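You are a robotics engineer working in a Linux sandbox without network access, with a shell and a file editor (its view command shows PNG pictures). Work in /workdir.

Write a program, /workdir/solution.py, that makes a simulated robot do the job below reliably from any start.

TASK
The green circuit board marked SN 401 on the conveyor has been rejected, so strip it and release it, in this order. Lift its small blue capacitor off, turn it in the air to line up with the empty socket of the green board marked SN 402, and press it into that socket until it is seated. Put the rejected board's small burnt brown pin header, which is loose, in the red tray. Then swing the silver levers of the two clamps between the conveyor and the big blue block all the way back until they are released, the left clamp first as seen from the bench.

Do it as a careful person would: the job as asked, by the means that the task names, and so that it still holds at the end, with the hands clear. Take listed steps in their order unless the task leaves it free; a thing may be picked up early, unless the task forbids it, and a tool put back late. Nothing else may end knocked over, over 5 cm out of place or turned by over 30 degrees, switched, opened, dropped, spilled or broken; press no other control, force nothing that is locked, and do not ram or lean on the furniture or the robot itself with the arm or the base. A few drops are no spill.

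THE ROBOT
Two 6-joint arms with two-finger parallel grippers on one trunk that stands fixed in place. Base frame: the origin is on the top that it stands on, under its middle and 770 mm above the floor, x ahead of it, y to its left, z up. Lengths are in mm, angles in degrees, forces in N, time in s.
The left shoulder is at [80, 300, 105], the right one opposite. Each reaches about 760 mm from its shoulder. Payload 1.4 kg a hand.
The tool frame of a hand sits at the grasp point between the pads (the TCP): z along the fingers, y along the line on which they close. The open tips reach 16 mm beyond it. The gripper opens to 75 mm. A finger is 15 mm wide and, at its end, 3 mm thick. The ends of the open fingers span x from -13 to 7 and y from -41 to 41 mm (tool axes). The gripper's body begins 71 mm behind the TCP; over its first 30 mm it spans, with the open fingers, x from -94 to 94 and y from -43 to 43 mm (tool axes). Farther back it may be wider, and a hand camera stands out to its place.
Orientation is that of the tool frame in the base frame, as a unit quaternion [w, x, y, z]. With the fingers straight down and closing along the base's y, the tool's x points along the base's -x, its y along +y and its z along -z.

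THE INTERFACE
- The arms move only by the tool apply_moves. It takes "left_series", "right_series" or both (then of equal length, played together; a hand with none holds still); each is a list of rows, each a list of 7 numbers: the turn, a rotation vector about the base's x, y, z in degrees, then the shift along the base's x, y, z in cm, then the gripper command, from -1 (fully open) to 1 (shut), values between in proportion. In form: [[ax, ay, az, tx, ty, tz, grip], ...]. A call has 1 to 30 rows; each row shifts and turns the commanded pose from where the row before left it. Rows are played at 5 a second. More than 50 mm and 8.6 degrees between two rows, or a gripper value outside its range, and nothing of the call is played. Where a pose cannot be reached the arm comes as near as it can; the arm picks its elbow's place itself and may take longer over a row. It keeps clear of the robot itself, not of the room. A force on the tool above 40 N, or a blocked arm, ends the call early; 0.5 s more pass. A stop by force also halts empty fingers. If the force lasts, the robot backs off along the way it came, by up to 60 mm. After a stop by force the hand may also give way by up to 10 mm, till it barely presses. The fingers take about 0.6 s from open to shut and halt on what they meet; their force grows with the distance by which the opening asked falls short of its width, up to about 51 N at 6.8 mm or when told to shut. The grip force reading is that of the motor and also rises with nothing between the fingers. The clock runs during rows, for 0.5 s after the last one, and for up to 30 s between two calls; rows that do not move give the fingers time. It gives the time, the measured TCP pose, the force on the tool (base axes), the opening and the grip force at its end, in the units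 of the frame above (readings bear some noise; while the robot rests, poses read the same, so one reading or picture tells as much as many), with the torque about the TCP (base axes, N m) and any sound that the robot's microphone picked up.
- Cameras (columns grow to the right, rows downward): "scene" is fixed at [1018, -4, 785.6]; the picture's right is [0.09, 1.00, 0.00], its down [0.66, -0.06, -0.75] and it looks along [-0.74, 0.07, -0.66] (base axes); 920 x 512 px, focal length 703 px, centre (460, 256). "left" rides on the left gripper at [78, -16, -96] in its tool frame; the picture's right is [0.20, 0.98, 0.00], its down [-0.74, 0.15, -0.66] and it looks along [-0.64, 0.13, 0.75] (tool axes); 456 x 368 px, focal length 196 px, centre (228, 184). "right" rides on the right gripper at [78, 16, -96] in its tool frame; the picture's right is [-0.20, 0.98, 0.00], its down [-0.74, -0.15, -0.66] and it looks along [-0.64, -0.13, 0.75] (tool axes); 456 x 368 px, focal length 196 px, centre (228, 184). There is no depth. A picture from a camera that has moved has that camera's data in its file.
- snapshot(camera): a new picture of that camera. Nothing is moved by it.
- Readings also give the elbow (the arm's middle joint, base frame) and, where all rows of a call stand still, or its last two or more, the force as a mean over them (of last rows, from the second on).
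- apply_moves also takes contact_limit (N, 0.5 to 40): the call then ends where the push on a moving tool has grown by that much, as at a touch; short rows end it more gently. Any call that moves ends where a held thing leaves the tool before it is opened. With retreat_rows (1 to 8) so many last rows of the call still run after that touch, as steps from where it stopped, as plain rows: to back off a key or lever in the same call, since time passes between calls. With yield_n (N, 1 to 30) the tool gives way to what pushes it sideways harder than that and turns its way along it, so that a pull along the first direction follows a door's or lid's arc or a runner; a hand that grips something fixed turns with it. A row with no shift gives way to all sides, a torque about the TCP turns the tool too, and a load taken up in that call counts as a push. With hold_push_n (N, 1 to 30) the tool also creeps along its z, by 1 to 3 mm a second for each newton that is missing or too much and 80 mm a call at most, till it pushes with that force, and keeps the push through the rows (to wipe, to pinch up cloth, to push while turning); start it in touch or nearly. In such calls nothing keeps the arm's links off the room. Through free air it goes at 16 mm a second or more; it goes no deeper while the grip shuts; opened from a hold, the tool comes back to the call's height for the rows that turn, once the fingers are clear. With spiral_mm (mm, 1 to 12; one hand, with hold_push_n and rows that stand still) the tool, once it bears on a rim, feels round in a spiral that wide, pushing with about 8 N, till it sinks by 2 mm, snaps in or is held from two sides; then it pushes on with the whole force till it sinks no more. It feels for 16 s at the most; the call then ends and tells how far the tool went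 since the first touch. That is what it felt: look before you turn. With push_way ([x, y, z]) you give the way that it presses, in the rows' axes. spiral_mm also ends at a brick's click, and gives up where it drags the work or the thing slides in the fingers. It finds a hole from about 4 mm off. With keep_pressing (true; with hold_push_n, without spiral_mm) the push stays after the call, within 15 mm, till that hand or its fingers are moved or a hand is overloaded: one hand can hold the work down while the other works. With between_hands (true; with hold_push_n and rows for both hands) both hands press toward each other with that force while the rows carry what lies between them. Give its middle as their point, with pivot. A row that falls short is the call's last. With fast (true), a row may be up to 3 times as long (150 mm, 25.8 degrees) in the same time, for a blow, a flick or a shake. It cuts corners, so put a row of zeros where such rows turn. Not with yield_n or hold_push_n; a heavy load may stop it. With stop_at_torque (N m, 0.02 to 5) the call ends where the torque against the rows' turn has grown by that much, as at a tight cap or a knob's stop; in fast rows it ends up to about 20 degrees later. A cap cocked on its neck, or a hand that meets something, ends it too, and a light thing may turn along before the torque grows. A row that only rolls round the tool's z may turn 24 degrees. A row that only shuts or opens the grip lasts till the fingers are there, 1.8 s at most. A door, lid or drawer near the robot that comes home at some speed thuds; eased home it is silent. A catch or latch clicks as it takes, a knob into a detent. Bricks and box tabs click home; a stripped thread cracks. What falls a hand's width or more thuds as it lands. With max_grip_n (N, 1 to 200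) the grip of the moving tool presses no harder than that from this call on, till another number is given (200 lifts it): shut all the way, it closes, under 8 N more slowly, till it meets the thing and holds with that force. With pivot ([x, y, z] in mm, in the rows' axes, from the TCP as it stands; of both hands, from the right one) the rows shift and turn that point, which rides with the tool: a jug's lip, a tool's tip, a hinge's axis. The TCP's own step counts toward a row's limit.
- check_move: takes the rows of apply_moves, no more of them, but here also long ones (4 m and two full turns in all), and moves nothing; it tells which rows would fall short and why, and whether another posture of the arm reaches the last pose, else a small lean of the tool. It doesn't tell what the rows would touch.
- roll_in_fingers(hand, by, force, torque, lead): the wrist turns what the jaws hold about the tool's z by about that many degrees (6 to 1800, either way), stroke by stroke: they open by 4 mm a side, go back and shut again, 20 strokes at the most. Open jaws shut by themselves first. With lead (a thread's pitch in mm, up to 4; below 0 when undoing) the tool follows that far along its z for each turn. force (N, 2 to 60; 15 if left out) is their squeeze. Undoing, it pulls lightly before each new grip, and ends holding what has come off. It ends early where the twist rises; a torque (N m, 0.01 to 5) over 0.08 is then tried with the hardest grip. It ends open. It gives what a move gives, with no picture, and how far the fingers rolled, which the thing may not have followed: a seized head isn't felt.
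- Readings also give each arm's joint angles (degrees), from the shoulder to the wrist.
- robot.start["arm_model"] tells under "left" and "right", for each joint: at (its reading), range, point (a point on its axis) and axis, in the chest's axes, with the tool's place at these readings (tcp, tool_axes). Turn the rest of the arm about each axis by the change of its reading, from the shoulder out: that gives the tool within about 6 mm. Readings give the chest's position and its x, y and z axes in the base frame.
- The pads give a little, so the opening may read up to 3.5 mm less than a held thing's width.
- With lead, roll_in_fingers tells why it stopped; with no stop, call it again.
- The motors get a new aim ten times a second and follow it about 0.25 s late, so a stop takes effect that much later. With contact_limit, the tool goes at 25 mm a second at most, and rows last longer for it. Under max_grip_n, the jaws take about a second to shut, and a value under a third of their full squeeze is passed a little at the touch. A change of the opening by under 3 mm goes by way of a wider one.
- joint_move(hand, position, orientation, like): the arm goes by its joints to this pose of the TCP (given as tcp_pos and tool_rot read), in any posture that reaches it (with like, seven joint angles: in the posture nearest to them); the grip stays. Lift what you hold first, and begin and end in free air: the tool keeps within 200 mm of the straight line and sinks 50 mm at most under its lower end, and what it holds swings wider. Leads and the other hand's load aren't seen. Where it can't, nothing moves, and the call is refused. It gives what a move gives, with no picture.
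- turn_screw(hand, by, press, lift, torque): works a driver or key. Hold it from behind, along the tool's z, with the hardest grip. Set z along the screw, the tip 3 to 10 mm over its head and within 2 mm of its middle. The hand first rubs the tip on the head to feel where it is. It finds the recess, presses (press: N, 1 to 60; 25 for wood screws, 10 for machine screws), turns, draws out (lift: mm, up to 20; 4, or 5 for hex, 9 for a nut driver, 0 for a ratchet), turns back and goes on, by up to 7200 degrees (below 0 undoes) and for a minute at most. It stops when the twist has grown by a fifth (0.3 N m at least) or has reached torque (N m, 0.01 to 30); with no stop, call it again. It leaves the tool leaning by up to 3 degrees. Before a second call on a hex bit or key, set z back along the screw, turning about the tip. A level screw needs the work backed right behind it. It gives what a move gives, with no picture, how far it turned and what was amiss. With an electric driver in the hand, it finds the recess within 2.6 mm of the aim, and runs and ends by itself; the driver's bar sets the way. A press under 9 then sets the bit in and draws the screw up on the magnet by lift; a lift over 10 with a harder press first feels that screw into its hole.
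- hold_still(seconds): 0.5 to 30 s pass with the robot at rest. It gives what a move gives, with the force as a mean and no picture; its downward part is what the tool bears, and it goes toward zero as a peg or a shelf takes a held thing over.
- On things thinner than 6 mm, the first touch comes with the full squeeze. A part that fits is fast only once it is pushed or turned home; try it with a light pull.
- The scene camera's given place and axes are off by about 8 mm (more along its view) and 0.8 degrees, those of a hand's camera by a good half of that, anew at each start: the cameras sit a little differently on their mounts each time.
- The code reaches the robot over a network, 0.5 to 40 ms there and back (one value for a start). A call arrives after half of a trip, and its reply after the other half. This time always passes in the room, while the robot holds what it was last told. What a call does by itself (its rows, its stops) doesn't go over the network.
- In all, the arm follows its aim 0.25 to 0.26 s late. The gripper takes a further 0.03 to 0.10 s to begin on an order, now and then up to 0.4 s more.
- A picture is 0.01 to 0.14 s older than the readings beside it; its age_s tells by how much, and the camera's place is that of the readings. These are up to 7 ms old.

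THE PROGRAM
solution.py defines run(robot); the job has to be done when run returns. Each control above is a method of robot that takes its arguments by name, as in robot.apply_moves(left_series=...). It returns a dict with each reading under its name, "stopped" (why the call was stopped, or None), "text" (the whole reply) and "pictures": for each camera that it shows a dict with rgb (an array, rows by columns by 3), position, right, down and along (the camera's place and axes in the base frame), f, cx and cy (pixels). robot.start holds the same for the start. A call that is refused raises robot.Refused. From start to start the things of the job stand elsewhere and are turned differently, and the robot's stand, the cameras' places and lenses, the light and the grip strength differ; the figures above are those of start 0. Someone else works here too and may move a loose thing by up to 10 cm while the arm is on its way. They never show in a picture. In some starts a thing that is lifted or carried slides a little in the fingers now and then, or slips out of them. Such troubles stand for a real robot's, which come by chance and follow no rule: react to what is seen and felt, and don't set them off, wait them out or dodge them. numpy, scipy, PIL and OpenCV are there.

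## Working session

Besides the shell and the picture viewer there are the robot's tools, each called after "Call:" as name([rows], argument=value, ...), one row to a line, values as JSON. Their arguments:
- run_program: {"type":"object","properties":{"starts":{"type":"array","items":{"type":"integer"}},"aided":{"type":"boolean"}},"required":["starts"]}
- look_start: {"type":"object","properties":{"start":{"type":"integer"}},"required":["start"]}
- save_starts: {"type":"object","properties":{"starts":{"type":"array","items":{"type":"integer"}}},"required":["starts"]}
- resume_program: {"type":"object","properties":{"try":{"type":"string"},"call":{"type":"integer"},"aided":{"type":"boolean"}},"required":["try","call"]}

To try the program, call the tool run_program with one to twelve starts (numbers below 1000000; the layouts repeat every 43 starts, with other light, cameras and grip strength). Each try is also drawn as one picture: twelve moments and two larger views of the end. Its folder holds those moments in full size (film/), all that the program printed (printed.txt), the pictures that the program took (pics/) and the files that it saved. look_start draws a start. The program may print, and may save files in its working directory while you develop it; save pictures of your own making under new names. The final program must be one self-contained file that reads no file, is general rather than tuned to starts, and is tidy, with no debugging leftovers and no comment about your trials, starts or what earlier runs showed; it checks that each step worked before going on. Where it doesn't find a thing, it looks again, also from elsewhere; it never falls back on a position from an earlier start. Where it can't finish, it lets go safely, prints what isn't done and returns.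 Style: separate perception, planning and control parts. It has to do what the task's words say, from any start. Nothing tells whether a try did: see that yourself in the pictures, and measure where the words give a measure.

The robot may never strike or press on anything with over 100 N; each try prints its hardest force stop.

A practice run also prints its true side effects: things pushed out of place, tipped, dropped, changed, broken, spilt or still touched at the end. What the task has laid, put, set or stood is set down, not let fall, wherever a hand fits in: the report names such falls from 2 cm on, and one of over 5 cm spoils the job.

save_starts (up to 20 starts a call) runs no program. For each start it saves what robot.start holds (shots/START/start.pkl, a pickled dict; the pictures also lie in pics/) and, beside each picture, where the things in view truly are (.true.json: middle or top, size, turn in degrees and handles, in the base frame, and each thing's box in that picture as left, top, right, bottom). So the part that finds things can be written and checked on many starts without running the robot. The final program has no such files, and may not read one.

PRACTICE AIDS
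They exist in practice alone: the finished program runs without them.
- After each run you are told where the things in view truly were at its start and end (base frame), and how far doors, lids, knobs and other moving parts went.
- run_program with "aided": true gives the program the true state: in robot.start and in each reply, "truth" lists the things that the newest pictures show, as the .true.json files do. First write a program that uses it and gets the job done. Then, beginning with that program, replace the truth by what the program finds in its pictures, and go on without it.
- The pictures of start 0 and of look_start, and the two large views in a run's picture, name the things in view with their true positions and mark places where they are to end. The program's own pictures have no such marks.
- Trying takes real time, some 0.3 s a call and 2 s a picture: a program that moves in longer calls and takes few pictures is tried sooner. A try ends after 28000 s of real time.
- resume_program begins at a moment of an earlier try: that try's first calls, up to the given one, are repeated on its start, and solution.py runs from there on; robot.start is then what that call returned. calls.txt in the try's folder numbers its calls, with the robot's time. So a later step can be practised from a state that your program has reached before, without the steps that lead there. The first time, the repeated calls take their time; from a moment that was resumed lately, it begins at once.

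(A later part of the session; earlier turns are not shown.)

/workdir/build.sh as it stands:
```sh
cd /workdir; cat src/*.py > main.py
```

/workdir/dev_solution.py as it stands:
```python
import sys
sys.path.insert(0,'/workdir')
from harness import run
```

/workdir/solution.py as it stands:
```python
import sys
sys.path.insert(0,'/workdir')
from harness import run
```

```bash
cd /workdir && cat src/p_hand.py src/q_rig.py
```

```text
# ======================================================================================
# Control
# ======================================================================================


class Trouble(Exception):
    """A step did not go as planned."""


class NoPlan(Trouble):
    """No way was found that leaves the usual room to spare."""


class Dropped(Trouble):
    """A part has left the fingers, at some pose of the tool."""

    def __init__(self, thing, tool):
        super().__init__(f"{thing.name} has left the fingers")
        self.position = tool[:3, 3]


Sighting = namedtuple("Sighting", "motors board height visit")
Load = namedtuple("Load", "thing held width origin")


class Hand:
    """An arm, steered in true coordinates: the motors' readings plus the errors it has learnt."""

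    def __init__(self, robot, side):
        self.robot, self.side = robot, side
        self.motors = Chain(robot.start["arm_model"][side], np.array(robot.start["chest position"]))
        self.chain = copy.copy(self.motors)
        self.errors = np.zeros(9)
        self.sightings = []
        self.load = None
        self.prepared = False
        self.outward = 1 if side == "left" else -1
        self.rest = np.array([65.0 * self.outward, -20, 85, 70, 0, 0])
        self.note(robot.start)
        self.aim = self.reading
        self.home = self.posture
        self.grip = -1.0
        self.given_mount = inverse(self.reading) @ View(robot.start["pictures"][side]).camera
        self.mount = self.given_mount

    def note(self, reply):
        rotation = Rotation.from_quat(np.roll(reply[f"{self.side}_tool_rot"], -1)).as_matrix()
        self.reading = pose(reply[f"{self.side}_tcp_pos"], rotation)
        self.force = np.array(reply[f"{self.side}_ft_force"])
        self.opening = reply[f"{self.side}_gripper_width"]

    @property
    def posture(self):
        return self.motors.joints_for(self.reading) + self.errors[:6]

    @property
    def aimed_posture(self):
        return self.motors.joints_for(self.aim) + self.errors[:6]

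    @property
    def tool(self):
        return self.chain.tool(self.posture)

    @property
    def goal(self):
        """The true pose that the tool was last told to take."""
        return self.chain.tool(self.aimed_posture)

    @property
    def load_corners(self):
        return [apply(self.load.held, self.load.thing.corners)] if self.load else []

    @property
    def body(self):
        return Body(self.chain, self.side, self.opening, *self.load_corners)

    def grips(self, width):
        return -4 < self.opening - width < 2.5

    def play(self, postures):
        """Run through postures, one row each."""
        targets = self.motors.tool(np.array(postures) - self.errors[:6])
        for first in range(0, len(targets), 30):
            batch = [self.aim, *targets[first:first + 30]]
            rows = [[*turn_of(after @ inverse(before)).tolist(), *((after - before)[:3, 3] / 10).tolist(), self.grip]
                    for before, after in zip(batch, batch[1:])]
            try:
                reply = self.robot.apply_moves(**{f"{self.side}_series": rows})
            except self.robot.Refused as refusal:
                raise Trouble(f"a move was refused: {refusal}") from refusal
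            self.note(reply)
            fell_short = "out of reach" in reply["text"]
            self.aim = self.reading if reply["stopped"] or fell_short else batch[-1]
            if self.load and self.opening < self.load.width / 2:
                lost, self.load = self.load.thing, None
                raise Dropped(lost, self.tool)
            if fell_short and "robot's body" in reply["text"]:
                self.chain.caution += 6
                raise Trouble(f"the {self.side} arm came too near the robot")
            if reply["stopped"]:
                raise Trouble(f"the {self.side} arm was stopped: {reply['stopped']}")

    def follow(self, way, speed):
        """Go along a way of postures, easing in and out; speed is that of the tool in mm/s."""
        dense = np.concatenate([np.linspace(a, b, 12, endpoint=False) for a, b in zip(way, way[1:])] + [way[-1:]])
        tools = self.chain.tool(dense)
        shifts = np.linalg.norm(np.diff(tools[:, :3, 3], axis=0), axis=1)
        turns = Rotation.from_matrix(tools[1:, :3, :3] @ tools[:-1, :3, :3].transpose(0, 2, 1))
        lengths = np.r_[0, np.cumsum(np.maximum(shifts, 5.5 * np.degrees(turns.magnitude())) + 1e-6)]
        count = int(lengths[-1] / (speed / 5)) + 1
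        pace = np.ones(count) if count < 2 else np.r_[0.3, 0.7, np.ones(count - 1), 0.7, 0.3]
        stations = np.cumsum(pace) / pace.sum() * lengths[-1]
        self.play(np.array([np.interp(stations, lengths, joint) for joint in dense.T]).T)

    def glide(self, *targets, speed=60.0):
        """Move the tool in straight lines through some poses."""
        poses = [self.goal, *targets]
        way = self.chain.joints_for([blend(first, second, share) for first, second in zip(poses, poses[1:])
                                     for share in np.linspace(0, 1, 6)[1:]])
        if self.chain.slack(way).min() < -12:
            raise Trouble(f"the {self.side} arm does not reach there")
        self.follow([self.aimed_posture, *way], speed)

    def nudge(self, shift, speed=30.0):
        self.glide(pose(shift) @ self.goal, speed=speed)

    def settle(self, target, tolerance, tries=4):
        """Glide to a pose and then make up for what the joints' friction leaves of the way."""
        self.glide(target, speed=30)
        for _ in range(tries):
            error = (target - self.tool)[:3, 3]
            if np.linalg.norm(error * [1, 1, 0.5]) < tolerance:
                break
            self.nudge(0.7 * np.clip(error, -4, 4))
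        if np.linalg.norm((target - self.tool)[:3, 3]) > 7:
            raise Trouble(f"the {self.side} hand does not get where it should")

    def pull(self, direction, force, distance):
        """Go on in steps, for a distance at most, until something holds the tool back with a force."""
        for _ in range(int(distance / 3)):
            self.nudge(3 * direction)
            if -self.force @ direction > force:
                break

    def relax(self):
        """Take most of the strain out of the joints."""
        self.nudge(0.7 * (self.tool - self.goal)[:3, 3])

    def set_opening(self, opening):
        self.grip = float(1 - 2 * opening / FULL_OPENING)
        self.play([self.aimed_posture])

    def look(self):
        """A view from the hand's camera, placed as well as is known, with the gripper masked."""
        view = View(self.robot.snapshot(camera=self.side)["pictures"][self.side])
        self.reading = view.camera @ inverse(self.given_mount)
        view.camera = self.tool @ self.mount
        mask_gripper(view, self.tool, self.opening, self.load_corners)
        return view

    def learn(self, board, height, visit):
        """Refit the arm's errors to a new sighting of a level board of known height.

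        Sightings of one visit show the board at one place. Gives the shift of what was just seen.
        """
        before = self.tool
        self.sightings.append(Sighting(self.posture - self.errors[:6], inverse(before) @ board, height, visit))
        motors, boards, heights, visits = (np.array(column) for column in zip(*self.sightings))
        same = (visits[:, None] == visits) / np.sum(visits[:, None] == visits, 1, keepdims=True)
        weights = np.where(visits == visit, 1.0, 0.4)[:, None]

        def misfit(errors):
            seen = pose(errors[6:]) @ self.motors.tool(motors + errors[:6]) @ boards
            level = np.c_[seen[:, 2, 3] - heights, 110 * seen[:, :2, 2]]
            places = np.c_[seen[:, :2, 3], 110 * seen[:, :2, 0]]
            astray = (self.motors.tool(self.home + errors[:6]) - self.motors.tool(self.home))[:3, 3] + errors[6:]
            return np.r_[(weights * np.c_[level, places - same @ places]).ravel(),
                         errors[:6] / [0.7, 1, 1.2, 2, 2.5, 2.5], astray / 3]

        self.errors = least_squares(misfit, self.errors, loss="soft_l1", f_scale=2).x
        self.chain.foot = self.motors.foot + self.errors[6:]
        self.chain.limits = self.motors.limits + self.errors[:6, None]
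        return self.tool @ inverse(before)


class Rig:
    """Both arms and the cameras: gets about the cell, one arm at a time, and finds things in it."""

    def __init__(self, robot):
        self.robot = robot
        self.hands = {side: Hand(robot, side) for side in ("left", "right")}
        self.active = self.hands["left"]
        self.cell = Cell()
        self.visits = {REJECTED: 0, SPARE: 1}
        self.allowance = 0.0

    def other(self, hand):
        return self.hands["right" if hand.side == "left" else "left"]

    def space_for(self, side, opening, without=None, extra=()):
        """The space of an empty hand while the other arm rests."""
        hand = self.hands[side]
        other = self.other(hand)
        return Space(Body(hand.chain, side, opening), obstacles(self.cell, without) + list(extra),
                     other.body.balls(other.rest), self.allowance)

    def space_of(self, hand):
        """The space of a hand as things stand now."""
        other = self.other(hand)
        return Space(hand.body, obstacles(self.cell, hand.load and hand.load.thing), other.body.balls(other.posture))

    def go_to(self, hand, posture):
        if joint_distance(hand.aimed_posture, posture) > 0.1:
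            way = self.space_of(hand).route(hand.aimed_posture, posture)
            if way is None:
                raise Trouble(f"the {hand.side} arm has no free way")
            hand.follow(way, 150.0 if hand.load else 200.0)

    def travel(self, hand, tool):
        self.park(self.other(hand))
        self.active = hand
        self.go_to(hand, hand.chain.joints_for(tool))

    def park(self, hand):
        if joint_distance(hand.aimed_posture, hand.rest) > 8:
            self.go_to(hand, hand.rest)

    def scene_view(self):
        """A view from the scene camera, with the arms out of the way."""
        for hand in self.hands.values():
            self.park(hand)
        return View(self.robot.snapshot(camera="scene")["pictures"]["scene"])

    def overview(self, *things):
        """Look for things with the scene camera. Gives those that were found."""
        return self.cell.read_overview(self.scene_view(), things)

    def overview_lever(self, clamp):
        """Read a lever's swing with the scene camera. Tells whether that shows it."""
        view = self.scene_view()
        return bool(self.cell.read_overview(view, [REJECTED])) and self.cell.read_swing(view, clamp)

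    def survey(self):
        """Clear the view and find the boards and the tray."""
        self.cell.read_overview(View(self.robot.start["pictures"]["scene"]), [REJECTED])
        found = self.overview(REJECTED, SPARE, TRAY, CAPACITOR)
        for thing in (REJECTED, SPARE, TRAY):
            if thing not in found:
                self.locate(thing)

    def prepare(self, hand):
        """Once for each hand: find how its camera sits, and learn its errors from a board."""
        if hand.prepared:
            return
        hand.set_opening(FULL_OPENING)
        views = []
        for x, y, heading in ((200, 140, -60), (260, 200, -20), (170, 60, -80), (230, 330, 20)):
            tool = pose([x, y * hand.outward, 90], tool_axes(heading * hand.outward, -5))
            if self.space_of(hand).ease(tool[None, None], 40, False)[0] > 0.7:
                self.travel(hand, tool)
                views.append(hand.look())
                views[-1].camera, views[-1].usable[:] = hand.given_mount, 1
                fit = fit_fingers(views, hand.side)
                if fit.support > 0.75:
                    break
        if not views or fit.support < 0.5:
            raise Trouble(f"the {hand.side} camera does not make out its fingers")
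        hand.mount, hand.prepared = inverse(fit.pose) @ hand.given_mount, True
        if SPARE in self.cell.places:
            for distance, lean in ((110, 0), (80, 40)):
                self.visit(hand, SPARE, self.cell.places[SPARE][:3, 3], distance, lean)
            tray = self.cell.places.get(TRAY)
            if tray is not None and np.linalg.norm((tray - self.cell.places[SPARE])[:3, 3]) < 280:
                self.visit(hand, TRAY, tray[:3, 3], 160)

    def register(self, hand, view, board, near, radius):
        """Find a board in a hand's view, and correct the arm and the view by it."""
        place = self.cell.find_board(view, board, near, hand.tool[:3, 3], radius)
        if place is None:
            return False
        if board is SPARE and apart(place, self.cell.places.get(board, place)) > 20:
            self.end_visit(board)
        shift = hand.learn(place, CONVEYOR_HEIGHT if board is REJECTED else BOARD_THICKNESS, self.visits[board])
        view.camera = shift @ view.camera
        self.cell.put(board, shift @ place)
        return True

    def end_visit(self, board):
        """Note that a board may have moved, so that its old sightings do not count as its place."""
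        self.visits[board] = max(self.visits.values()) + 1

    def observe(self, hand, thing, near, radius=0):
        """Look for a thing from where a hand is. Gives the view if it shows the thing."""
        view = hand.look()
        if thing in (REJECTED, SPARE):
            return view if self.register(hand, view, thing, near, radius) else None
        board = REJECTED if near[2] > CONVEYOR_HEIGHT / 2 else SPARE
        if board in self.cell.places:
            middle = self.cell.places[board][:3, 3]
            if np.linalg.norm(middle - near) < 200:
                self.register(hand, view, board, middle, 120 if self.cell.bearer(near) is board else 0)
        place = self.cell.find_loose(view, thing, near, max(radius, 40))
        if place is None:
            return None
        self.cell.put(thing, place)
        return view

    def visit(self, hand, thing, near, distance, lean=0, aside=0):
        """Look for a thing from a good viewpoint on a place, if the hand has one."""
        tool = plan_lookout(self.space_of(hand), near, distance, lean, aside).tool
        if tool is None:
            return None
        self.travel(hand, tool)
        return self.observe(hand, thing, near, 180)

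    def places_to_search(self, thing):
        """Where to look for a thing, from how far, and from how far aside: the likeliest first."""
        places = self.cell.places
        if thing in places:
            yield places[thing][:3, 3], 160 if thing is TRAY else 110, 0
            yield places[thing][:3, 3], 170, -40
        if thing in (CAPACITOR, HEADER):
            yield places[REJECTED][:3, 3], 110, 20
        if self.overview(thing):
            yield places[thing][:3, 3], 130, 0
            yield places[thing][:3, 3], 130, 40
        if thing is not REJECTED:
            for y, x in itertools.product((150, 0, -150, -300, 300, 450, -450), (300, 150)):
                yield np.array([x, y, 0.0]), 150, 0
        if thing not in (SPARE, TRAY):
            for y in (100, -50, 250, -200):
                yield np.array([540, y, CONVEYOR_HEIGHT]), 140, 0

    def locate(self, thing, hand=None):
        """Find a thing with the camera of the given hand, or of any. Gives the hand that saw it."""
        for near, distance, aside in self.places_to_search(thing):
            merits = {seeker: plan_lookout(self.space_for(seeker.side, FULL_OPENING), near, distance, 0, aside).merit
                      + 0.1 * (seeker is self.active) + 0.2 * seeker.prepared
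                      for seeker in ([hand] if hand else self.hands.values())}
            seeker = max(merits, key=merits.get)
            if merits[seeker] > -np.inf:
                self.prepare(seeker)
                if self.visit(seeker, thing, near, distance, 0, aside):
                    return seeker
        raise Trouble(f"{thing.name} was not found")
```

```bash
cd /workdir && cat src/g_cell.py src/m_plans.py
```

```text
class Cell:
    """What is known of where the things are and how the levers stand, kept up from views."""

    def __init__(self):
        self.places = {}
        self.handled = set()
        self.pivots = dict(PIVOTS)
        self.swings = dict.fromkeys(PIVOTS, CLAMPED)

    @property
    def station(self):
        return self.places[REJECTED] @ STATION

    def lever(self, clamp, swing=None):
        return self.station @ flat_pose(self.pivots[clamp], self.swings[clamp] if swing is None else swing)

    def bearer(self, position):
        """The board or tray that lies under a position, if any."""
        for thing in (TRAY, SPARE, REJECTED):
            if thing in self.places:
                local = apply(inverse(self.places[thing]), position)
                if np.all(np.abs(local[:2]) < thing.parts[0].high[:2]) and local[2] > -20:
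                    return thing
        return None

    def level_under(self, position):
        bearer = self.bearer(position)
        if bearer is None:
            beyond_bench = apply(inverse(self.station), position)[0] > BENCH_EDGE
            return CONVEYOR_HEIGHT if beyond_bench and position[2] > CONVEYOR_HEIGHT - 20 else 0.0
        return self.places[bearer][2, 3] + (TRAY_FLOOR if bearer is TRAY else 0)

    def put(self, thing, place):
        """Note where a thing is; what lies on it goes with it."""
        if thing.colour and abs(wrap(yaw_of(place) - yaw_of(self.places.get(thing, place)))) > 90:
            place = place @ flat_pose((0, 0, 0), 180)
        for rider in (CAPACITOR, HEADER):
            if rider in self.places and self.bearer(self.places[rider][:3, 3]) is thing:
                self.places[rider] = place @ inverse(self.places[thing]) @ self.places[rider]
        self.places[thing] = place

    def note_fall(self, thing, position):
        """Expect a part straight below the place where it was lost."""
        self.places[thing] = flat_pose([*position[:2], self.level_under(position)]) @ thing.stances[0]

    def blockers(self, *things):
        return [(thing.parts, self.places[thing]) for thing in things if thing in self.places]

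    def read_overview(self, view, things):
        """Look for some things in a view of the whole cell. Gives those that were found."""
        found = []
        for thing in things:
            if thing is REJECTED:
                place = self.overview_board(view, CONVEYOR_HEIGHT, (400, -450), (780, 450), range(-120, -59, 5))
            elif thing is SPARE:
                place = self.overview_board(view, BOARD_THICKNESS, (-100, -600), (500, 600), range(0, 360, 6))
            else:
                place = self.find_loose(view, thing, np.array([300, 0, 0]), 650)
            if place is not None:
                self.put(thing, place)
                found.append(thing)
        return found

    @staticmethod
    def overview_board(view, height, low, high, yaws):
        fits = [fit_model([view], BOARD, guess, [10, 10, 8, 1, 1, 5], 4)
                for guess in board_guesses(view, height, low, high, yaws)]
        best = max(fits, key=lambda fit: fit.support, default=None)
        if best is None or best.support < 0.45:
            return None
        middle = view.ground(view.project(best.pose[:3, 3])[0], height)
        return flat_pose(middle, yaw_of(best.pose))

    def find_board(self, view, board, near, pivot, radius):
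        """A board's pose in a hand's view, whose camera may be off about a pivot, or None."""
        blockers = self.blockers(CAPACITOR, HEADER)
        if board in self.places:
            fit = fit_model([view], BOARD, self.places[board], [4, 4, 3, 1.5, 1.5, 1.5], 6, pivot, blockers)
            if fit.support > 0.6 and fit.count > 80:
                return fit.pose
        if radius > 0:
            height, yaws = ((CONVEYOR_HEIGHT, range(-120, -59, 5)) if board is REJECTED
                            else (BOARD_THICKNESS, range(0, 360, 6)))
            fit = search_board(view, height, near, radius, yaws, pivot, blockers)
            if fit.support > 0.55 and fit.count > 80:
                return fit.pose
        return None

    def find_loose(self, view, thing, near, radius):
        """The pose of the tray or of a small part within a radius of a place, or None.

        The header is given as if it stood upright, for it is taken alike however it lies.
        """
        known = self.places.get(thing)
        conveyor = self.places[REJECTED][2, 3] if REJECTED in self.places else CONVEYOR_HEIGHT
        levels = {0.0} if thing is TRAY else {0.0, conveyor}
        if known is not None and thing is not TRAY:
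            level = self.level_under(known[:3, 3])
            levels = {level} | {other for other in levels if abs(other - level) > 20}
        stances = [stance for stance in thing.stances if thing in self.handled or roll_of(stance) == 0]
        hints = [known] if thing is TRAY and known is not None else []
        matches = [match for level in levels for match in find_shapes(view, thing, stances, level, near, radius, hints)
                   if match.overlap > 0.45 and match.shown > 0.4 and self.can_rest(view, match.pose, level)]
        if thing is TRAY:
            best = max(matches, key=lambda match: match.area * match.overlap, default=None)
            return best.pose if best and best.overlap > 0.65 else None
        blockers = self.blockers(REJECTED, SPARE)
        fits = [fit_resting(view, thing, match.pose, blockers, 0) for match in matches]
        if known is not None:
            merit, place = fit_resting(view, thing, known, blockers, 0)
            fits.append((1.04 * merit, place))
        if thing in self.handled:
            likeliest = sorted(matches, key=lambda match: -match.overlap)[:10]
            fits += [fit_resting(view, thing, match.pose, blockers, 2) for match in likeliest]
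        merit, place = max(fits, key=lambda fit: fit[0], default=(0.0, None))
        if not merit:
            return None
        if thing is HEADER:
            stance = min(thing.stances, key=lambda stance: abs(wrap(roll_of(stance) - roll_of(place))))
            place = levelled(place) @ inverse(levelled(stance)) @ thing.stances[0]
        return place

    def can_rest(self, view, place, level):
        """Whether the bench or the conveyor, whichever is on that level, bears a place in plain view."""
        if REJECTED not in self.places:
            return True
        local, eye = apply(inverse(self.station), [place[:3, 3], view.camera[:3, 3]])
        if level > CONVEYOR_HEIGHT / 2:
            return -110 < local[0] < 85
        return local[0] < BENCH_EDGE and not hidden(local[None], eye, [CONVEYOR])[0]

    def read_swing(self, view, clamp):
        """Note how a lever stands in a view from above. Tells whether the view shows it."""
        starts = [self.station @ flat_pose(PIVOTS[clamp], swing) for swing in np.linspace(0, CLAMPED, 7)]
        fit = find_lever(view, LEVER_AND_ARM, starts[3], starts, 90)
        if fit.support < 0.22 or fit.count < 15:
            return False
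        self.swings[clamp] = float(np.clip(yaw_of(inverse(self.station) @ fit.pose), 0, CLAMPED))
        return True

    def read_lever(self, view, clamp, swing_known):
        """Note where a lever is in a hand's view, and how it stands. Tells whether the view shows it."""
        guess = self.station @ flat_pose(PIVOTS[clamp], self.swings[clamp])
        swings = [self.swings[clamp]] if swing_known else np.linspace(0, CLAMPED, 5)
        starts = [pose([0, y, z]) @ self.lever(clamp, swing)
                  for swing in swings for y, z in ((0, 0), (-7, 0), (7, 0), (0, -6), (0, 6))]
        fit = find_lever(view, LEVER, guess, starts, 0.5 if swing_known else 40)
        if fit.support < 0.6 or fit.count < 8:
            return False
        lever = inverse(self.station) @ fit.pose
        self.pivots[clamp], self.swings[clamp] = lever[:3, 3], float(np.clip(yaw_of(lever), 0, CLAMPED))
        return True


FEASIBLE = 0.3
Grasp = namedtuple("Grasp", "tool width cost")
Lookout = namedtuple("Lookout", "tool merit")


def best_of(ease, costs):
    """The index of the feasible choice whose ease most outweighs its cost, or None."""
    if len(ease) == 0 or ease.max() < FEASIBLE:
        return None
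    return int(np.argmax(np.where(ease < FEASIBLE, -np.inf, ease - costs)))


def approach(tools):
    """For one or more tool poses: hovering behind and above, close above, and the pose itself."""
    series = np.stack([tools] * 3, -3)
    series[..., 0, :2, 3] -= 40 * tools[..., :2, 2]
    series[..., :2, 2, 3] += [40, 16]
    return series


def plan_lookout(space, target, distance, lean=0.0, aside=0.0):
    """A tool pose from which the hand's camera sees a place, at about a wanted distance and lean."""
    outward = bearing(target - space.chain.foot)
    choices = np.array(list(itertools.product(range(0, 71, 5), range(-60, 61, 20), (0.75, 1, 1.25, 1.5, 1.8))))
    tools = np.array([pose(target, tool_axes(outward + swing, tilt)) @ pose([-25, 0, -distance * scale])
                      for tilt, swing, scale in choices])
    costs = np.abs(choices - [lean, aside, 1]) @ [1 / 150, 1 / 200, 0.4] + np.maximum(choices[:, 0] - 45, 0) / 50
    ease = space.ease(tools[:, None], 40, False) - 0.3
    best = best_of(ease, costs)
    return Lookout(None, -np.inf) if best is None else Lookout(tools[best], ease[best] - costs[best])


def grasps_for(thing, roll):
    """Ways to take a small part from above, in its levelled frame: across its width or length, at any lean."""
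    length, width, _ = np.ptp(apply(rolled(roll), thing.corners), axis=0)
    floor, side_cost, end_cost = (-3.0, 0.3, 0.0) if thing is HEADER else (-3.5, 0.5, 0.0) if roll else (-1.0, 0.0, 0.25)
    grasps = []
    for heading, tilt in itertools.product(range(0, 360, 90), range(-40 if roll else -10, 67, 2)):
        axes = tool_axes(heading, tilt)
        pad, lowest = axes @ [1, 0, 9], min((axes @ [x, 0, 16])[2] for x in (-5, 7))
        span, cost = (length, end_cost) if heading % 180 else (width, side_cost)
        grasps.append(Grasp(pose([-pad[0], -pad[1], floor - lowest], axes), span, cost + abs(tilt - 20) / 120))
    return grasps


def opening_for(width):
    return min(width + 10 + 0.7 * width, FULL_OPENING)


def free_spots(cell):
    """Places on the bench where a small part can be set down and taken again."""
    spots = np.array([(x, y, 0) for x in range(150, 400, 35) for y in range(-315, 316, 35)], float)
    free = apply(inverse(cell.station), spots)[:, 0] < BENCH_EDGE - 45
    for thing in (SPARE, TRAY):
        beyond = np.abs(apply(inverse(cell.places[thing]), spots)[:, :2]) - thing.parts[0].high[:2]
        free &= beyond.max(1) > 50
    return spots[free]


def resting(thing, roll, pitch=0.0):
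    """A part's pose when it is rolled and pitched by some angles and touches the level zero."""
    lean = pose(rotation=turn([0, pitch, 0])) @ rolled(roll)
    return raised(lean, 0.3 - apply(lean, thing.corners)[:, 2].min())


def righting_targets(cell, origin):
    """Poses on the bench from which a toppled capacitor comes to rest a quarter turn nearer to upright."""
    roll = roll_of(origin)
    turns = [(sign * angle, (90 - angle) / 50) for angle in (90, 78, 66)
             for sign in ((1, -1) if abs(roll) == 180 else (-np.sign(roll),))]
    spots = sorted(free_spots(cell), key=lambda spot: np.linalg.norm(spot - origin[:3, 3]))[:40:2]
    choices = list(itertools.product(enumerate(spots), range(0, 360, 30), turns))
    targets = [flat_pose(spot, yaw) @ resting(CAPACITOR, roll + angle) for (_, spot), yaw, (angle, _) in choices]
    return np.reshape(targets, (-1, 4, 4)), np.array([rank / 100 + cost for (rank, _), _, (_, cost) in choices])


def targets_for(thing, cell, origin):
    """The poses in which a small part may be left next, and what each costs."""
    if roll_of(origin):
        return righting_targets(cell, origin)
    if thing is CAPACITOR:
        choices = list(itertools.product((0, 180), (0, -3, 3)))
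        targets = [cell.places[SPARE] @ SEAT @ pose(rotation=turn([0, 0, yaw]) @ turn([0, pitch, 0]))
                   for yaw, pitch in choices]
        return np.array(targets), np.array([abs(pitch) / 8 for _, pitch in choices])
    choices = list(itertools.product((-45, 0, 45), (-20, 0, 20), range(0, 360, 30), (0, -25, 25)))
    stances = {roll: resting(thing, roll) for roll in (0, -25, 25)}
    targets = [cell.places[TRAY] @ flat_pose([x, y, TRAY_FLOOR + 3.8], yaw) @ stances[roll]
               for x, y, yaw, roll in choices]
    return np.array(targets), np.array([abs(x) / 250 + abs(y) / 120 + abs(roll) / 200 for x, y, _, roll in choices])


def plan_placing(space, held, targets, costs):
    """At which target to leave a held part, and how easy that is; None if none can be reached."""
    tools = targets @ inverse(held)
    ease = space.ease(approach(tools))
    best = best_of(ease, costs + np.degrees(np.arccos(-tools[:, 2, 2])) / 200)
    return (None, 0.0) if best is None else (best, max(ease[best] - costs[best] / 2, FEASIBLE))


def stops_for(thing, cell, origin):
    """The poses on the bench in which a part may wait for a new grasp, and what each costs.

    It is best set down level and already lined up with its target.
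    """
    home, roll = cell.places[SPARE if thing is CAPACITOR else TRAY], roll_of(origin)
    leans = [(resting(thing, roll + across, along), abs(across) / 50 + abs(along) / 25)
             for across, along in ((0, 0), (0, 9), (0, -9), (15, 0), (-15, 0))]
    choices = list(itertools.product(free_spots(cell), range(0, 360, 30), leans))
    stops = [flat_pose(spot, yaw_of(home) + angle) @ stance for spot, angle, (stance, _) in choices]
    costs = [abs(wrap(angle, 180)) / 100 + np.linalg.norm(spot - home[:3, 3]) / 1500 + cost
             for spot, angle, (_, cost) in choices]
    return np.reshape(stops, (-1, 4, 4)), np.array(costs)


def plan_picks(space_for, sides, thing, cell, destinations):
    """The grasps that lift a part and let the same hand leave it at one of some destinations.

    They are given as (merit, side, grasp), the best first.
    """
    place = cell.places[thing]
    targets, costs = destinations(thing, cell, place)
    grasps, picks = grasps_for(thing, roll_of(place)), []
    for side, width in itertools.product(sides, {grasp.width for grasp in grasps}):
        space = space_for(side, opening_for(width), thing)
        fitting = [grasp for grasp in grasps if grasp.width == width]
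        eases = space.ease(approach(levelled(place) @ np.array([grasp.tool for grasp in fitting])))
        for ease, grasp in sorted(zip(eases, fitting), key=lambda pair: pair[1].cost - pair[0]):
            if ease < FEASIBLE or (picks and ease - grasp.cost < max(pick[0] for pick in picks) + 0.03):
                continue
            held = inverse(levelled(place) @ grasp.tool) @ place
            ease = min(ease, plan_placing(space, held, targets, costs)[1])
            if ease >= FEASIBLE:
                picks.append((ease - grasp.cost, side, grasp))
    return sorted(picks, key=lambda pick: -pick[0])


def plan_stopover(space_for, side, load, cell):
    """A pose on the bench that the holding hand reaches, if possible one from which the target can be reached."""
    thing, held, width, origin = load
    stops, costs = stops_for(thing, cell, origin)
    ease = space_for(side, opening_for(width), thing).ease(approach(stops @ inverse(held)))
    trial, best, best_merit = copy.copy(cell), None, -np.inf
    for index in [index for index in np.argsort(costs - ease) if ease[index] >= FEASIBLE][:40]:
        if best_merit > min(0.7, ease[index] - costs[index]):
            break
        trial.places = {**cell.places, thing: levelled(stops[index]) @ rolled(roll_of(origin))}
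        onward = plan_picks(space_for, ("left", "right"), thing, trial, targets_for)
        merit = min(ease[index] - costs[index], onward[0][0] if onward else -2)
        if merit > best_merit:
            best, best_merit = stops[index], merit
    return best


def plan_press(space, top):
    """A pose in which the shut fingers bear on a point, under the wrist so that it does not give."""
    outward = bearing(top - space.chain.foot)
    choices = list(itertools.product((10, 20, 0), range(-90, 91, 30)))
    tools = np.array([pose(top, tool_axes(outward + swing, tilt)) @ pose([-5, 0, -16]) for tilt, swing in choices])
    best = best_of(space.ease(approach(tools)), np.array([abs(tilt - 10) / 40 + abs(swing) / 400 for tilt, swing in choices]))
    return None if best is None else tools[best]


LEVER_OPENING = 20.0


def lever_grip(lever, heading, tilt):
    """The tool pose that holds a lever's rod flat between the pads."""
    rod, along = lever[:3, :3] @ ROD, tool_axes(heading, tilt)[:, 2]
    across = unit(np.cross(rod, along))
    axes = np.c_[np.cross(across, along), across, along]
    return pose(lever[:3, 3] + 20.5 * rod, axes) @ pose([-1, 0, -8])


def lever_approach(grip):
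    return np.array([raised(grip @ pose([0, 0, -back]), up) for back, up in ((60, 25), (25, 10), (0, 0))])


def pull_direction(cell, clamp):
    """The way in which a lever's end comes up against its stop."""
    return unit(np.cross(cell.lever(clamp, 0)[:3, :3] @ ROD, [0, 0, 1]))


Swing = namedtuple("Swing", "side headings tilt")


def swing_grips(swing, cell, clamp, angles):
    """The tool poses that take a lever through some angles."""
    headings = np.interp(angles, (0, CLAMPED), swing.headings)
    return [lever_grip(cell.lever(clamp, angle), heading, swing.tilt) for angle, heading in zip(angles, headings)]


def plan_swing(space_for, sides, cell, clamp):
    """The hand, and its lean and headings, that swing a lever all the way back most easily."""
    angles = np.linspace(cell.swings[clamp], 0, 5)
    choices = list(itertools.product((-15, 0, 15, 30), (-15, 0, 15), range(40, 85, 2)))
    swings, eases = [], []
    for side in sides:

        def ease(series, opening, angle):
            return space_for(side, opening, clamp, [(CLAMP_ARM, cell.lever(clamp, angle))]).ease(np.array(series))

        outward = bearing(cell.lever(clamp)[:3, 3] - space_for(side, 0).chain.foot)
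        own = [Swing(side, (outward + last, outward + first), tilt) for first, last, tilt in choices]
        grips = np.array([swing_grips(swing, cell, clamp, angles) for swing in own])
        stages = [ease(grips[:, k, None], 7, angle) for k, angle in enumerate(angles)]
        stages += [ease([lever_approach(grip) for grip in grips[:, k]], LEVER_OPENING, angles[k]) for k in (0, -1)]
        stages += [ease(pose(18 * pull_direction(cell, clamp)) @ grips[:, -1:], 7, 0)]
        swings += own
        eases += list(np.min(stages, 0))
    costs = [(abs(first) + abs(last)) / 300 + tilt / 100 for first, last, tilt in choices] * len(sides)
    best = best_of(np.array(eases), np.array(costs))
    return None if best is None else swings[best]
```

```bash
cd /workdir && cat harness.py && sh build.sh && cp dev_solution.py solution.py && ls runs | tail
```

```text
"""dev only: wraps main.py, logs views/truth/events"""
import sys,os,pickle,time,functools,traceback
sys.path.insert(0,'/workdir')
import numpy as np
import main as M
np.set_printoptions(precision=1,suppress=True,linewidth=200)
LOG=[];EV=open('events.txt','w');S=dict(t=0,truth=None,job=None,depth=0)
def ev(*a): print('%5.1f'%S['t'],' '*S['depth'],*a,file=EV,flush=True)
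def things(r):
    t=r.get('truth')
    if t is None: return None
    return t['things'] if isinstance(t,dict) else t
import json
DROP=json.load(open('/workdir/drops.json')).get(os.getcwd().split('start')[-1],[])
_ji=M.Job.__init__
def ji(s,r): _ji(s,r);S['job']=s
M.Job.__init__=ji
class Proxy:
    def __init__(s,r): s.r=r;s.start=r.start;s.Refused=r.Refused
    def apply_moves(s,**k):
        r=s.r.apply_moves(**k);S['t']=r.get('time',S['t'])
        h=S['job'] and S['job'].rig.active
        if DROP and h and h.load and h.load.thing.name.endswith(DROP[0]) and eval(DROP[1],dict(p=np.array(r[h.side+'_tcp_pos']),np=np)):
            DROP.clear();ev('EMULATED SLIP');key=h.side+'_series'
            s.r.apply_moves(**{key:[[0]*6+[-1]]});r=s.r.apply_moves(**{key:[[0]*6+[1]]*5})
        for key in r:
            if 'sound' in key and r[key]: ev('SOUND',r[key])
            if 'reach' in key or 'clear' in key: ev('NOTE',key,r[key])
        if r['stopped']: ev('STOP',r['stopped'])
        return r
    def snapshot(s,**k):
        r=s.r.snapshot(**k);S['truth']=things(r);return r
def short(a):
    if isinstance(a,M.Hand): return a.side[0]
    if isinstance(a,M.Thing): return a.name.split()[-1]
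    if isinstance(a,M.Grasp): return 'w%.0f t%.0f'%(a.width,np.degrees(np.arccos(-a.tool[2,2])))
    if isinstance(a,M.Swing): return '%s t%d %s'%(a.side,a.tilt,np.array(a.headings))
    if isinstance(a,np.ndarray) and a.shape==(4,4): return '%s/%.1f'%(a[:3,3],M.yaw_of(a))
    if isinstance(a,M.Fit): return 'fit %.2f n%d %s'%(a.support,a.count,short(a.pose) if a.pose is not None else None)
    if isinstance(a,M.View): return 'v%s'%getattr(a,'n','')
    if isinstance(a,list): return ','.join(short(x) for x in a)
    if callable(a): return ''
    return str(a)
def trace(cls,name,before=True,after=None):
    f=getattr(cls,name)
    @functools.wraps(f)
    def g(s,*a,**k):
        if before: ev(name,*[short(x) for x in a])
        S['depth']+=before
        try: r=f(s,*a,**k)
        except M.Trouble as t:
            if not getattr(t,'told',0): ev('TROUBLE',t);t.told=1
            raise
        finally: S['depth']-=before
        if after: after(s,r,*a)
        return r
    setattr(cls,name,g)
for n in 'pick deliver stop_over set_down insert press release swing_lever withdraw'.split(): trace(M.Job,n)
trace(M.Job,'measure_seat',True,lambda s,r,*a:ev('seat',r[:3,3],M.turn_of(r)))
trace(M.Job,'let_go',False,lambda s,r,h:ev('let go',short(h.tool)))
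trace(M.Job,'watch_load',False,lambda s,r,h,v,b:ev('held',short(S['held']),M.turn_of(h.load.held)))
trace(M.Job,'load_ends',False,lambda s,r,h:ev('ENDS',r[0],r[1],'motor %.1f'%((h.tool@h.load.held)[2,3]-s.places[M.SPARE][2,3]-11),true('blue capacitor'),true('board SN 402 socket')))
def true(n): return [(t.get('centre') or t.get('top'),t.get('yaw'),t.get('tilt')) for t in S['truth'] or [] if t['name']==n]
for n in 'locate prepare'.split(): trace(M.Rig,n)
trace(M.Rig,'overview',False,lambda s,r,*a:ev('overview',*[short(t)+short(s.cell.places[t]) for t in r]))
def seen(s,r,h,t,*a):
    ev('observe',short(t),'v%d'%(len(LOG)-1),short(s.cell.places[t]) if r else 'NOT SEEN');LOG[-1]['places']={k.name.split()[-1]:v for k,v in s.cell.places.items()}
trace(M.Rig,'observe',False,seen)
trace(M.Rig,'register',False,lambda s,r,h,v,b,*a:ev('  reg',short(b),r and '%.2f n%d'%(S['fit'].support,S['fit'].count),h.errors))
def lev(s,r,v,c,*a):
    ev('lever',c,short(v),r,'%.2f n%d'%(S['lev'].support,S['lev'].count),'%.1f'%s.swings[c],np.subtract(s.pivots[c],M.PIVOTS[c]),[t.get('now') for t in S['truth'] or [] if t['name']==c+' swing clamp']);LOG[-1]['places']={k.name.split()[-1]:v for k,v in s.places.items()}
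trace(M.Cell,'read_lever',False,lev);trace(M.Cell,'read_swing',False,lev)
trace(M.Hand,'settle',False,lambda s,r,t,*a:ev('settled',(s.tool-t)[:3,3]))
trace(M.Hand,'set_opening',False,lambda s,r,o:o==0 and ev('shut',s.opening))
def nudged(s,r,d,*a):
    if abs(d[2])>1.4 and not d[0]: ev('nudge %.1f'%d[2],(s.tool-s.goal)[:3,3],s.tool[:3,3],s.force)
    elif abs(d[2]+.4)<.1 and s.load: ev('slide',d[:2],'lag',(s.tool-s.goal)[:3,3],s.force)
    elif abs(np.linalg.norm(d)-3)<1e-6: ev('pull %.0f N lag %.1f'%(-s.force@d/3,(s.goal-s.tool)[:3,3]@d/3))
trace(M.Hand,'nudge',False,nudged)
def keep(name,key,cond=lambda *a:True):
    f=getattr(M,name)
    def g(*a,**k):
        r=f(*a,**k)
        if cond(*a): S[key]=r
        return r
    setattr(M,name,g)
keep('fit_held','held');keep('find_lever','lev');keep('fit_model','fit',lambda v,p,*a:p is M.BOARD);keep('search_board','fit')
ff=M.fit_fingers
def fit_fingers(*a): r=ff(*a);ev('mount',short(r));return r
M.fit_fingers=fit_fingers
def log(v,**k):
    v.n=len(LOG);LOG.append(dict(view=v,truth=S['truth'],t=S['t'],**k))
trace(M.Hand,'look',False,lambda s,v:log(v,hand=s,side=s.side,opening=s.opening,mount=s.mount,load=s.load and (s.load.thing.name,s.load.held)))
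trace(M.Rig,'scene_view',False,lambda s,v:log(v,side='scene'))
def run(robot):
    t=time.process_time()
    try: M.run(Proxy(robot))
    except Exception: print(traceback.format_exc()[-900:])
    finally:
        for e in LOG: e.pop('hand',0);e['view'].rgb=np.clip(e['view'].rgb,0,255).astype(np.uint8)
        pickle.dump(LOG,open('log.pkl','wb'));print('sim %.0fs cpu %.0fs views %d'%(S['t'],time.process_time()-t,len(LOG)))
022_start23
023_start1
023_start15
024_start11
024_start15
024_start5
025_start11
026_start0
026_start11
026_start8
```

Call:
run_program(starts=[11,16,20], aided=true)

```text
start 11: the program ran to its end; ended at 416 s after 293 calls; force stops 0; side effects: none; picture: runs/027_start11/film.png
truly, at the start (base frame, mm): blue capacitor middle [574.0, 24.0, 174.0], turned -48.0 degrees; board SN 402 socket top [113.0, 80.0, 2.0], turned -90.0 degrees; burnt pin header middle [545.0, 24.0, 162.0], turned -90.0 degrees; reject tray middle [241.0, -204.0, 16.0], turned -93.0 degrees; left swing clamp middle [644.0, 87.0, 199.0], turned to 58.0 degrees (shut 0.0, open 58.0); right swing clamp middle [644.0, -41.0, 198.0], turned to 58.0 degrees (shut 0.0, open 58.0); board carrier middle [574.0, -476.0, 156.0], turned -90.0 degrees; small pin header middle [675.0, -408.0, 165.0], turned -115.0 degrees; left clamp piston middle [618.0, 92.0, 169.0], slid to 1.6 (shut 0.0, open 4.0); small pin header middle [678.0, -432.0, 165.0], turned -68.0 degrees; board carrier middle [574.0, 559.0, 156.0], turned -90.0 degrees; small pin header middle [681.0, -456.0, 165.0], turned -71.0 degrees; small pin header middle [704.0, -412.0, 165.0], turned -77.0 degrees; circuit board middle [574.0, 24.0, 159.0], turned -90.0 degrees; board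 carrier middle [574.0, 24.0, 156.0], turned -90.0 degrees; small pin header middle [675.0, -480.0, 165.0], turned -74.0 degrees
truly, at the end (base frame, mm): blue capacitor middle [111.0, 84.0, 13.0], turned -91.0 degrees; board SN 402 socket top [110.0, 84.0, 2.0], turned -91.0 degrees; burnt pin header middle [245.0, -209.0, 10.0], turned 180.0 degrees; reject tray middle [241.0, -204.0, 16.0], turned -93.0 degrees; left swing clamp middle [664.0, 101.0, 199.0], turned to 0.5 degrees (shut 0.0, open 58.0); right swing clamp middle [664.0, -27.0, 198.0], turned to 0.1 degrees (shut 0.0, open 58.0); main switch middle [255.0, -545.0, 65.0], turned to 90.0 degrees (shut 0.0, open 90.0); reverse button middle [245.0, -620.0, 60.0], slid to -0.0 (shut 0.0, open 3.0); lamp switch middle [330.0, -545.0, 65.0], turned to 0.0 degrees (shut 0.0, open 90.0); stop button middle [245.0, -680.0, 60.0], slid to -0.0 (shut 0.0, open 3.0); forward button middle [245.0, -740.0, 60.0], slid to -0.0 (shut 0.0, open 3.0); measure button middle [7.0, -690.0, 41.0], slid to -0.0 (shut 0.0, open 3.0); emergency stop switch middle [265.0, -840.0, 79.0], slid to 0.0 (shut 0.0, open 8.0); board carrier middle [574.0, -476.0, 156.0], turned -90.0 degrees
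truly, parts that move: left swing clamp turns from 0 (shut) to 58 (open) degrees: 58 at the start, 0.5 to 58 on the way, 0.5 at the end; right swing clamp turns from 0 (shut) to 58 (open) degrees: 58 at the start, -0 to 58 on the way, 0.1 at the end; left clamp piston slides from 0 (shut) to 4 (open) mm: 1.6 at the start, -0 to 1.6 on the way, -0 at the end; emergency stop switch slides from 0 (shut) to 8 (open) mm: 0 at the start, 0 to 0 on the way, 0 at the end; main switch turns from 0 (shut) to 90 (open) degrees: 90 at the start, 90 to 90 on the way, 90 at the end; reverse button slides from 0 (shut) to 3 (open) mm: -0 at the start, -0 to -0 on the way, -0 at the end; lamp switch turns from 0 (shut) to 90 (open) degrees: 0 at the start, 0 to 0 on the way, 0 at the end; stop button slides from 0 (shut) to 3 (open) mm: -0 at the start, -0 to -0 on the way, -0 at the end
Trying again: the capacitor did not go into the socket.
Trying again: the capacitor did not go into the socket.
Trying again: the capacitor did not go into the socket.
Trying again: the capacitor did not go into the socket.
Trying again: the capacitor has left the fingers.
Trying again: the left arm was stopped: stopped in row 1 (left hand): the held thing left the tool; the commanded pose is now the measured one.
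Trying again: the capacitor did not go into the socket.
Trying again: the burnt pin header is not where it was.
Trying again: no hand can swing the left lever.
Trying again: no hand can swing the left lever.
All steps are done.
sim 416s cpu 92s views 100

start 16: the program ran to its end; ended at 247 s after 142 calls; force stops 0; side effects: none; picture: runs/027_start16/film.png
truly, at the start (base frame, mm): blue capacitor middle [574.0, 74.0, 174.0], turned -48.0 degrees; board SN 402 socket top [311.0, 144.0, 2.0], turned 51.0 degrees; burnt pin header middle [545.0, 74.0, 162.0], turned -90.0 degrees; reject tray middle [272.0, -114.0, 16.0], turned -122.0 degrees; left swing clamp middle [644.0, 137.0, 199.0], turned to 58.0 degrees (shut 0.0, open 58.0); right swing clamp middle [644.0, 9.0, 198.0], turned to 58.0 degrees (shut 0.0, open 58.0); circuit board middle [311.0, 144.0, 4.0], turned 51.0 degrees; board carrier middle [574.0, -426.0, 156.0], turned -90.0 degrees; lamp switch middle [330.0, -495.0, 65.0], turned to 0.0 degrees (shut 0.0, open 90.0); left clamp piston middle [618.0, 142.0, 169.0], slid to 1.6 (shut 0.0, open 4.0); small pin header middle [675.0, -358.0, 165.0], turned -115.0 degrees; board carrier middle [574.0, 74.0, 156.0], turned -90.0 degrees; circuit board middle [574.0, 74.0, 159.0], turned -90.0 degrees; small pin header middle [678.0, -382.0, 165.0], turned -68.0 degrees; small pin header middle [681.0, -406.0, 165.0], turned -71.0 degrees; small pin header middle [675.0, -430.0, 165.0], turned -74.0 degrees
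truly, at the end (base frame, mm): blue capacitor middle [311.0, 145.0, 13.0], turned 51.0 degrees; board SN 402 socket top [311.0, 145.0, 2.0], turned 51.0 degrees; burnt pin header middle [275.0, -116.0, 10.0], turned -123.0 degrees; reject tray middle [272.0, -114.0, 16.0], turned -122.0 degrees; left swing clamp middle [664.0, 151.0, 199.0], turned to -0.0 degrees (shut 0.0, open 58.0); right swing clamp middle [664.0, 23.0, 198.0], turned to -0.0 degrees (shut 0.0, open 58.0); reverse button middle [245.0, -570.0, 60.0], slid to -0.0 (shut 0.0, open 3.0); stop button middle [245.0, -630.0, 60.0], slid to -0.0 (shut 0.0, open 3.0); main switch middle [255.0, -495.0, 65.0], turned to 90.0 degrees (shut 0.0, open 90.0); forward button middle [245.0, -690.0, 60.0], slid to -0.0 (shut 0.0, open 3.0); lamp switch middle [330.0, -495.0, 65.0], turned to 0.0 degrees (shut 0.0, open 90.0); emergency stop switch middle [265.0, -790.0, 79.0], slid to 0.0 (shut 0.0, open 8.0); measure button middle [7.0, -640.0, 41.0], slid to -0.0 (shut 0.0, open 3.0); board carrier middle [574.0, 609.0, 156.0], turned -90.0 degrees; board carrier middle [574.0, -426.0, 156.0], turned -90.0 degrees
truly, parts that move: left swing clamp turns from 0 (shut) to 58 (open) degrees: 58 at the start, -0 to 58 on the way, -0 at the end; right swing clamp turns from 0 (shut) to 58 (open) degrees: 58 at the start, -0 to 58 on the way, -0 at the end; lamp switch turns from 0 (shut) to 90 (open) degrees: 0 at the start, 0 to 0 on the way, 0 at the end; left clamp piston slides from 0 (shut) to 4 (open) mm: 1.6 at the start, -0 to 1.6 on the way, -0 at the end; stop button slides from 0 (shut) to 3 (open) mm: -0 at the start, -0 to -0 on the way, -0 at the end; forward button slides from 0 (shut) to 3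 (open) mm: -0 at the start, -0 to -0 on the way, -0 at the end; emergency stop switch slides from 0 (shut) to 8 (open) mm: 0 at the start, 0 to 0 on the way, 0 at the end; reverse button slides from 0 (shut) to 3 (open) mm: -0 at the start, -0 to -0 on the way, -0 at the end
All steps are done.
sim 247s cpu 54s views 41

start 20: the program ran to its end; ended at 329 s after 176 calls; force stops 0; side effects: none; picture: runs/027_start20/film.png
truly, at the start (base frame, mm): blue capacitor middle [574.0, 24.0, 174.0], turned -48.0 degrees; board SN 402 socket top [253.0, 262.0, 2.0], turned 3.0 degrees; burnt pin header middle [545.0, 24.0, 162.0], turned -90.0 degrees; reject tray middle [271.0, 36.0, 16.0], turned -97.0 degrees; left swing clamp middle [644.0, 87.0, 199.0], turned to 58.0 degrees (shut 0.0, open 58.0); right swing clamp middle [644.0, -41.0, 198.0], turned to 58.0 degrees (shut 0.0, open 58.0); circuit board middle [253.0, 262.0, 4.0], turned 3.0 degrees; board carrier middle [574.0, -476.0, 156.0], turned -90.0 degrees; lamp switch middle [330.0, -545.0, 65.0], turned to 0.0 degrees (shut 0.0, open 90.0); main switch middle [255.0, -545.0, 65.0], turned to 90.0 degrees (shut 0.0, open 90.0); left clamp piston middle [618.0, 92.0, 169.0], slid to 1.6 (shut 0.0, open 4.0); board carrier middle [574.0, 559.0, 156.0], turned -90.0 degrees; circuit board middle [574.0, 24.0, 159.0], turned -90.0 degrees; board carrier middle [574.0, 24.0, 156.0], turned -90.0 degrees; tester lid middle [200.0, 660.0, 94.0], turned to -0.0 degrees (shut 0.0, open 100.0)
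truly, at the end (base frame, mm): blue capacitor middle [253.0, 262.0, 13.0], turned 3.0 degrees; board SN 402 socket top [253.0, 262.0, 2.0], turned 3.0 degrees; burnt pin header middle [270.0, 38.0, 10.0], turned -94.0 degrees; reject tray middle [271.0, 36.0, 16.0], turned -97.0 degrees; left swing clamp middle [664.0, 101.0, 199.0], turned to 0.0 degrees (shut 0.0, open 58.0); right swing clamp middle [664.0, -27.0, 198.0], turned to 0.0 degrees (shut 0.0, open 58.0); tester lid middle [200.0, 660.0, 94.0], turned to -0.0 degrees (shut 0.0, open 100.0); main switch middle [255.0, -545.0, 65.0], turned to 90.0 degrees (shut 0.0, open 90.0); test button middle [48.0, 565.0, 65.0], slid to -0.0 (shut 0.0, open 3.0); stop button middle [245.0, -680.0, 60.0], slid to -0.0 (shut 0.0, open 3.0); lamp switch middle [330.0, -545.0, 65.0], turned to 0.0 degrees (shut 0.0, open 90.0); forward button middle [245.0, -740.0, 60.0], slid to -0.0 (shut 0.0, open 3.0); tester power switch middle [45.0, 750.0, 70.0], turned to 0.0 degrees (shut 0.0, open 90.0); measure button middle [7.0, -690.0, 41.0], slid to -0.0 (shut 0.0, open 3.0); emergency stop switch middle [265.0, -840.0, 79.0], slid to 0.0 (shut 0.0, open 8.0); board tester cord middle [207.0, 886.0, 10.0]
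truly, parts that move: left swing clamp turns from 0 (shut) to 58 (open) degrees: 58 at the start, 0 to 58 on the way, 0 at the end; right swing clamp turns from 0 (shut) to 58 (open) degrees: 58 at the start, -0 to 58 on the way, 0 at the end; lamp switch turns from 0 (shut) to 90 (open) degrees: 0 at the start, 0 to 0 on the way, 0 at the end; main switch turns from 0 (shut) to 90 (open) degrees: 90 at the start, 90 to 90 on the way, 90 at the end; left clamp piston slides from 0 (shut) to 4 (open) mm: 1.6 at the start, -0 to 1.6 on the way, -0 at the end; tester lid turns from 0 (shut) to 100 (open) degrees: -0 at the start, -0 to -0 on the way, -0 at the end; tester power switch turns from 0 (shut) to 90 (open) degrees: 0 at the start, 0 to 0 on the way, 0 at the end; test button slides from 0 (shut) to 3 (open) mm: -0 at the start, -0 to -0 on the way, -0 at the end
Trying again: the burnt pin header is not where it was.
Trying again: no hand can swing the left lever.
Trying again: no hand can swing the left lever.
All steps are done.
sim 329s cpu 93s views 52
```

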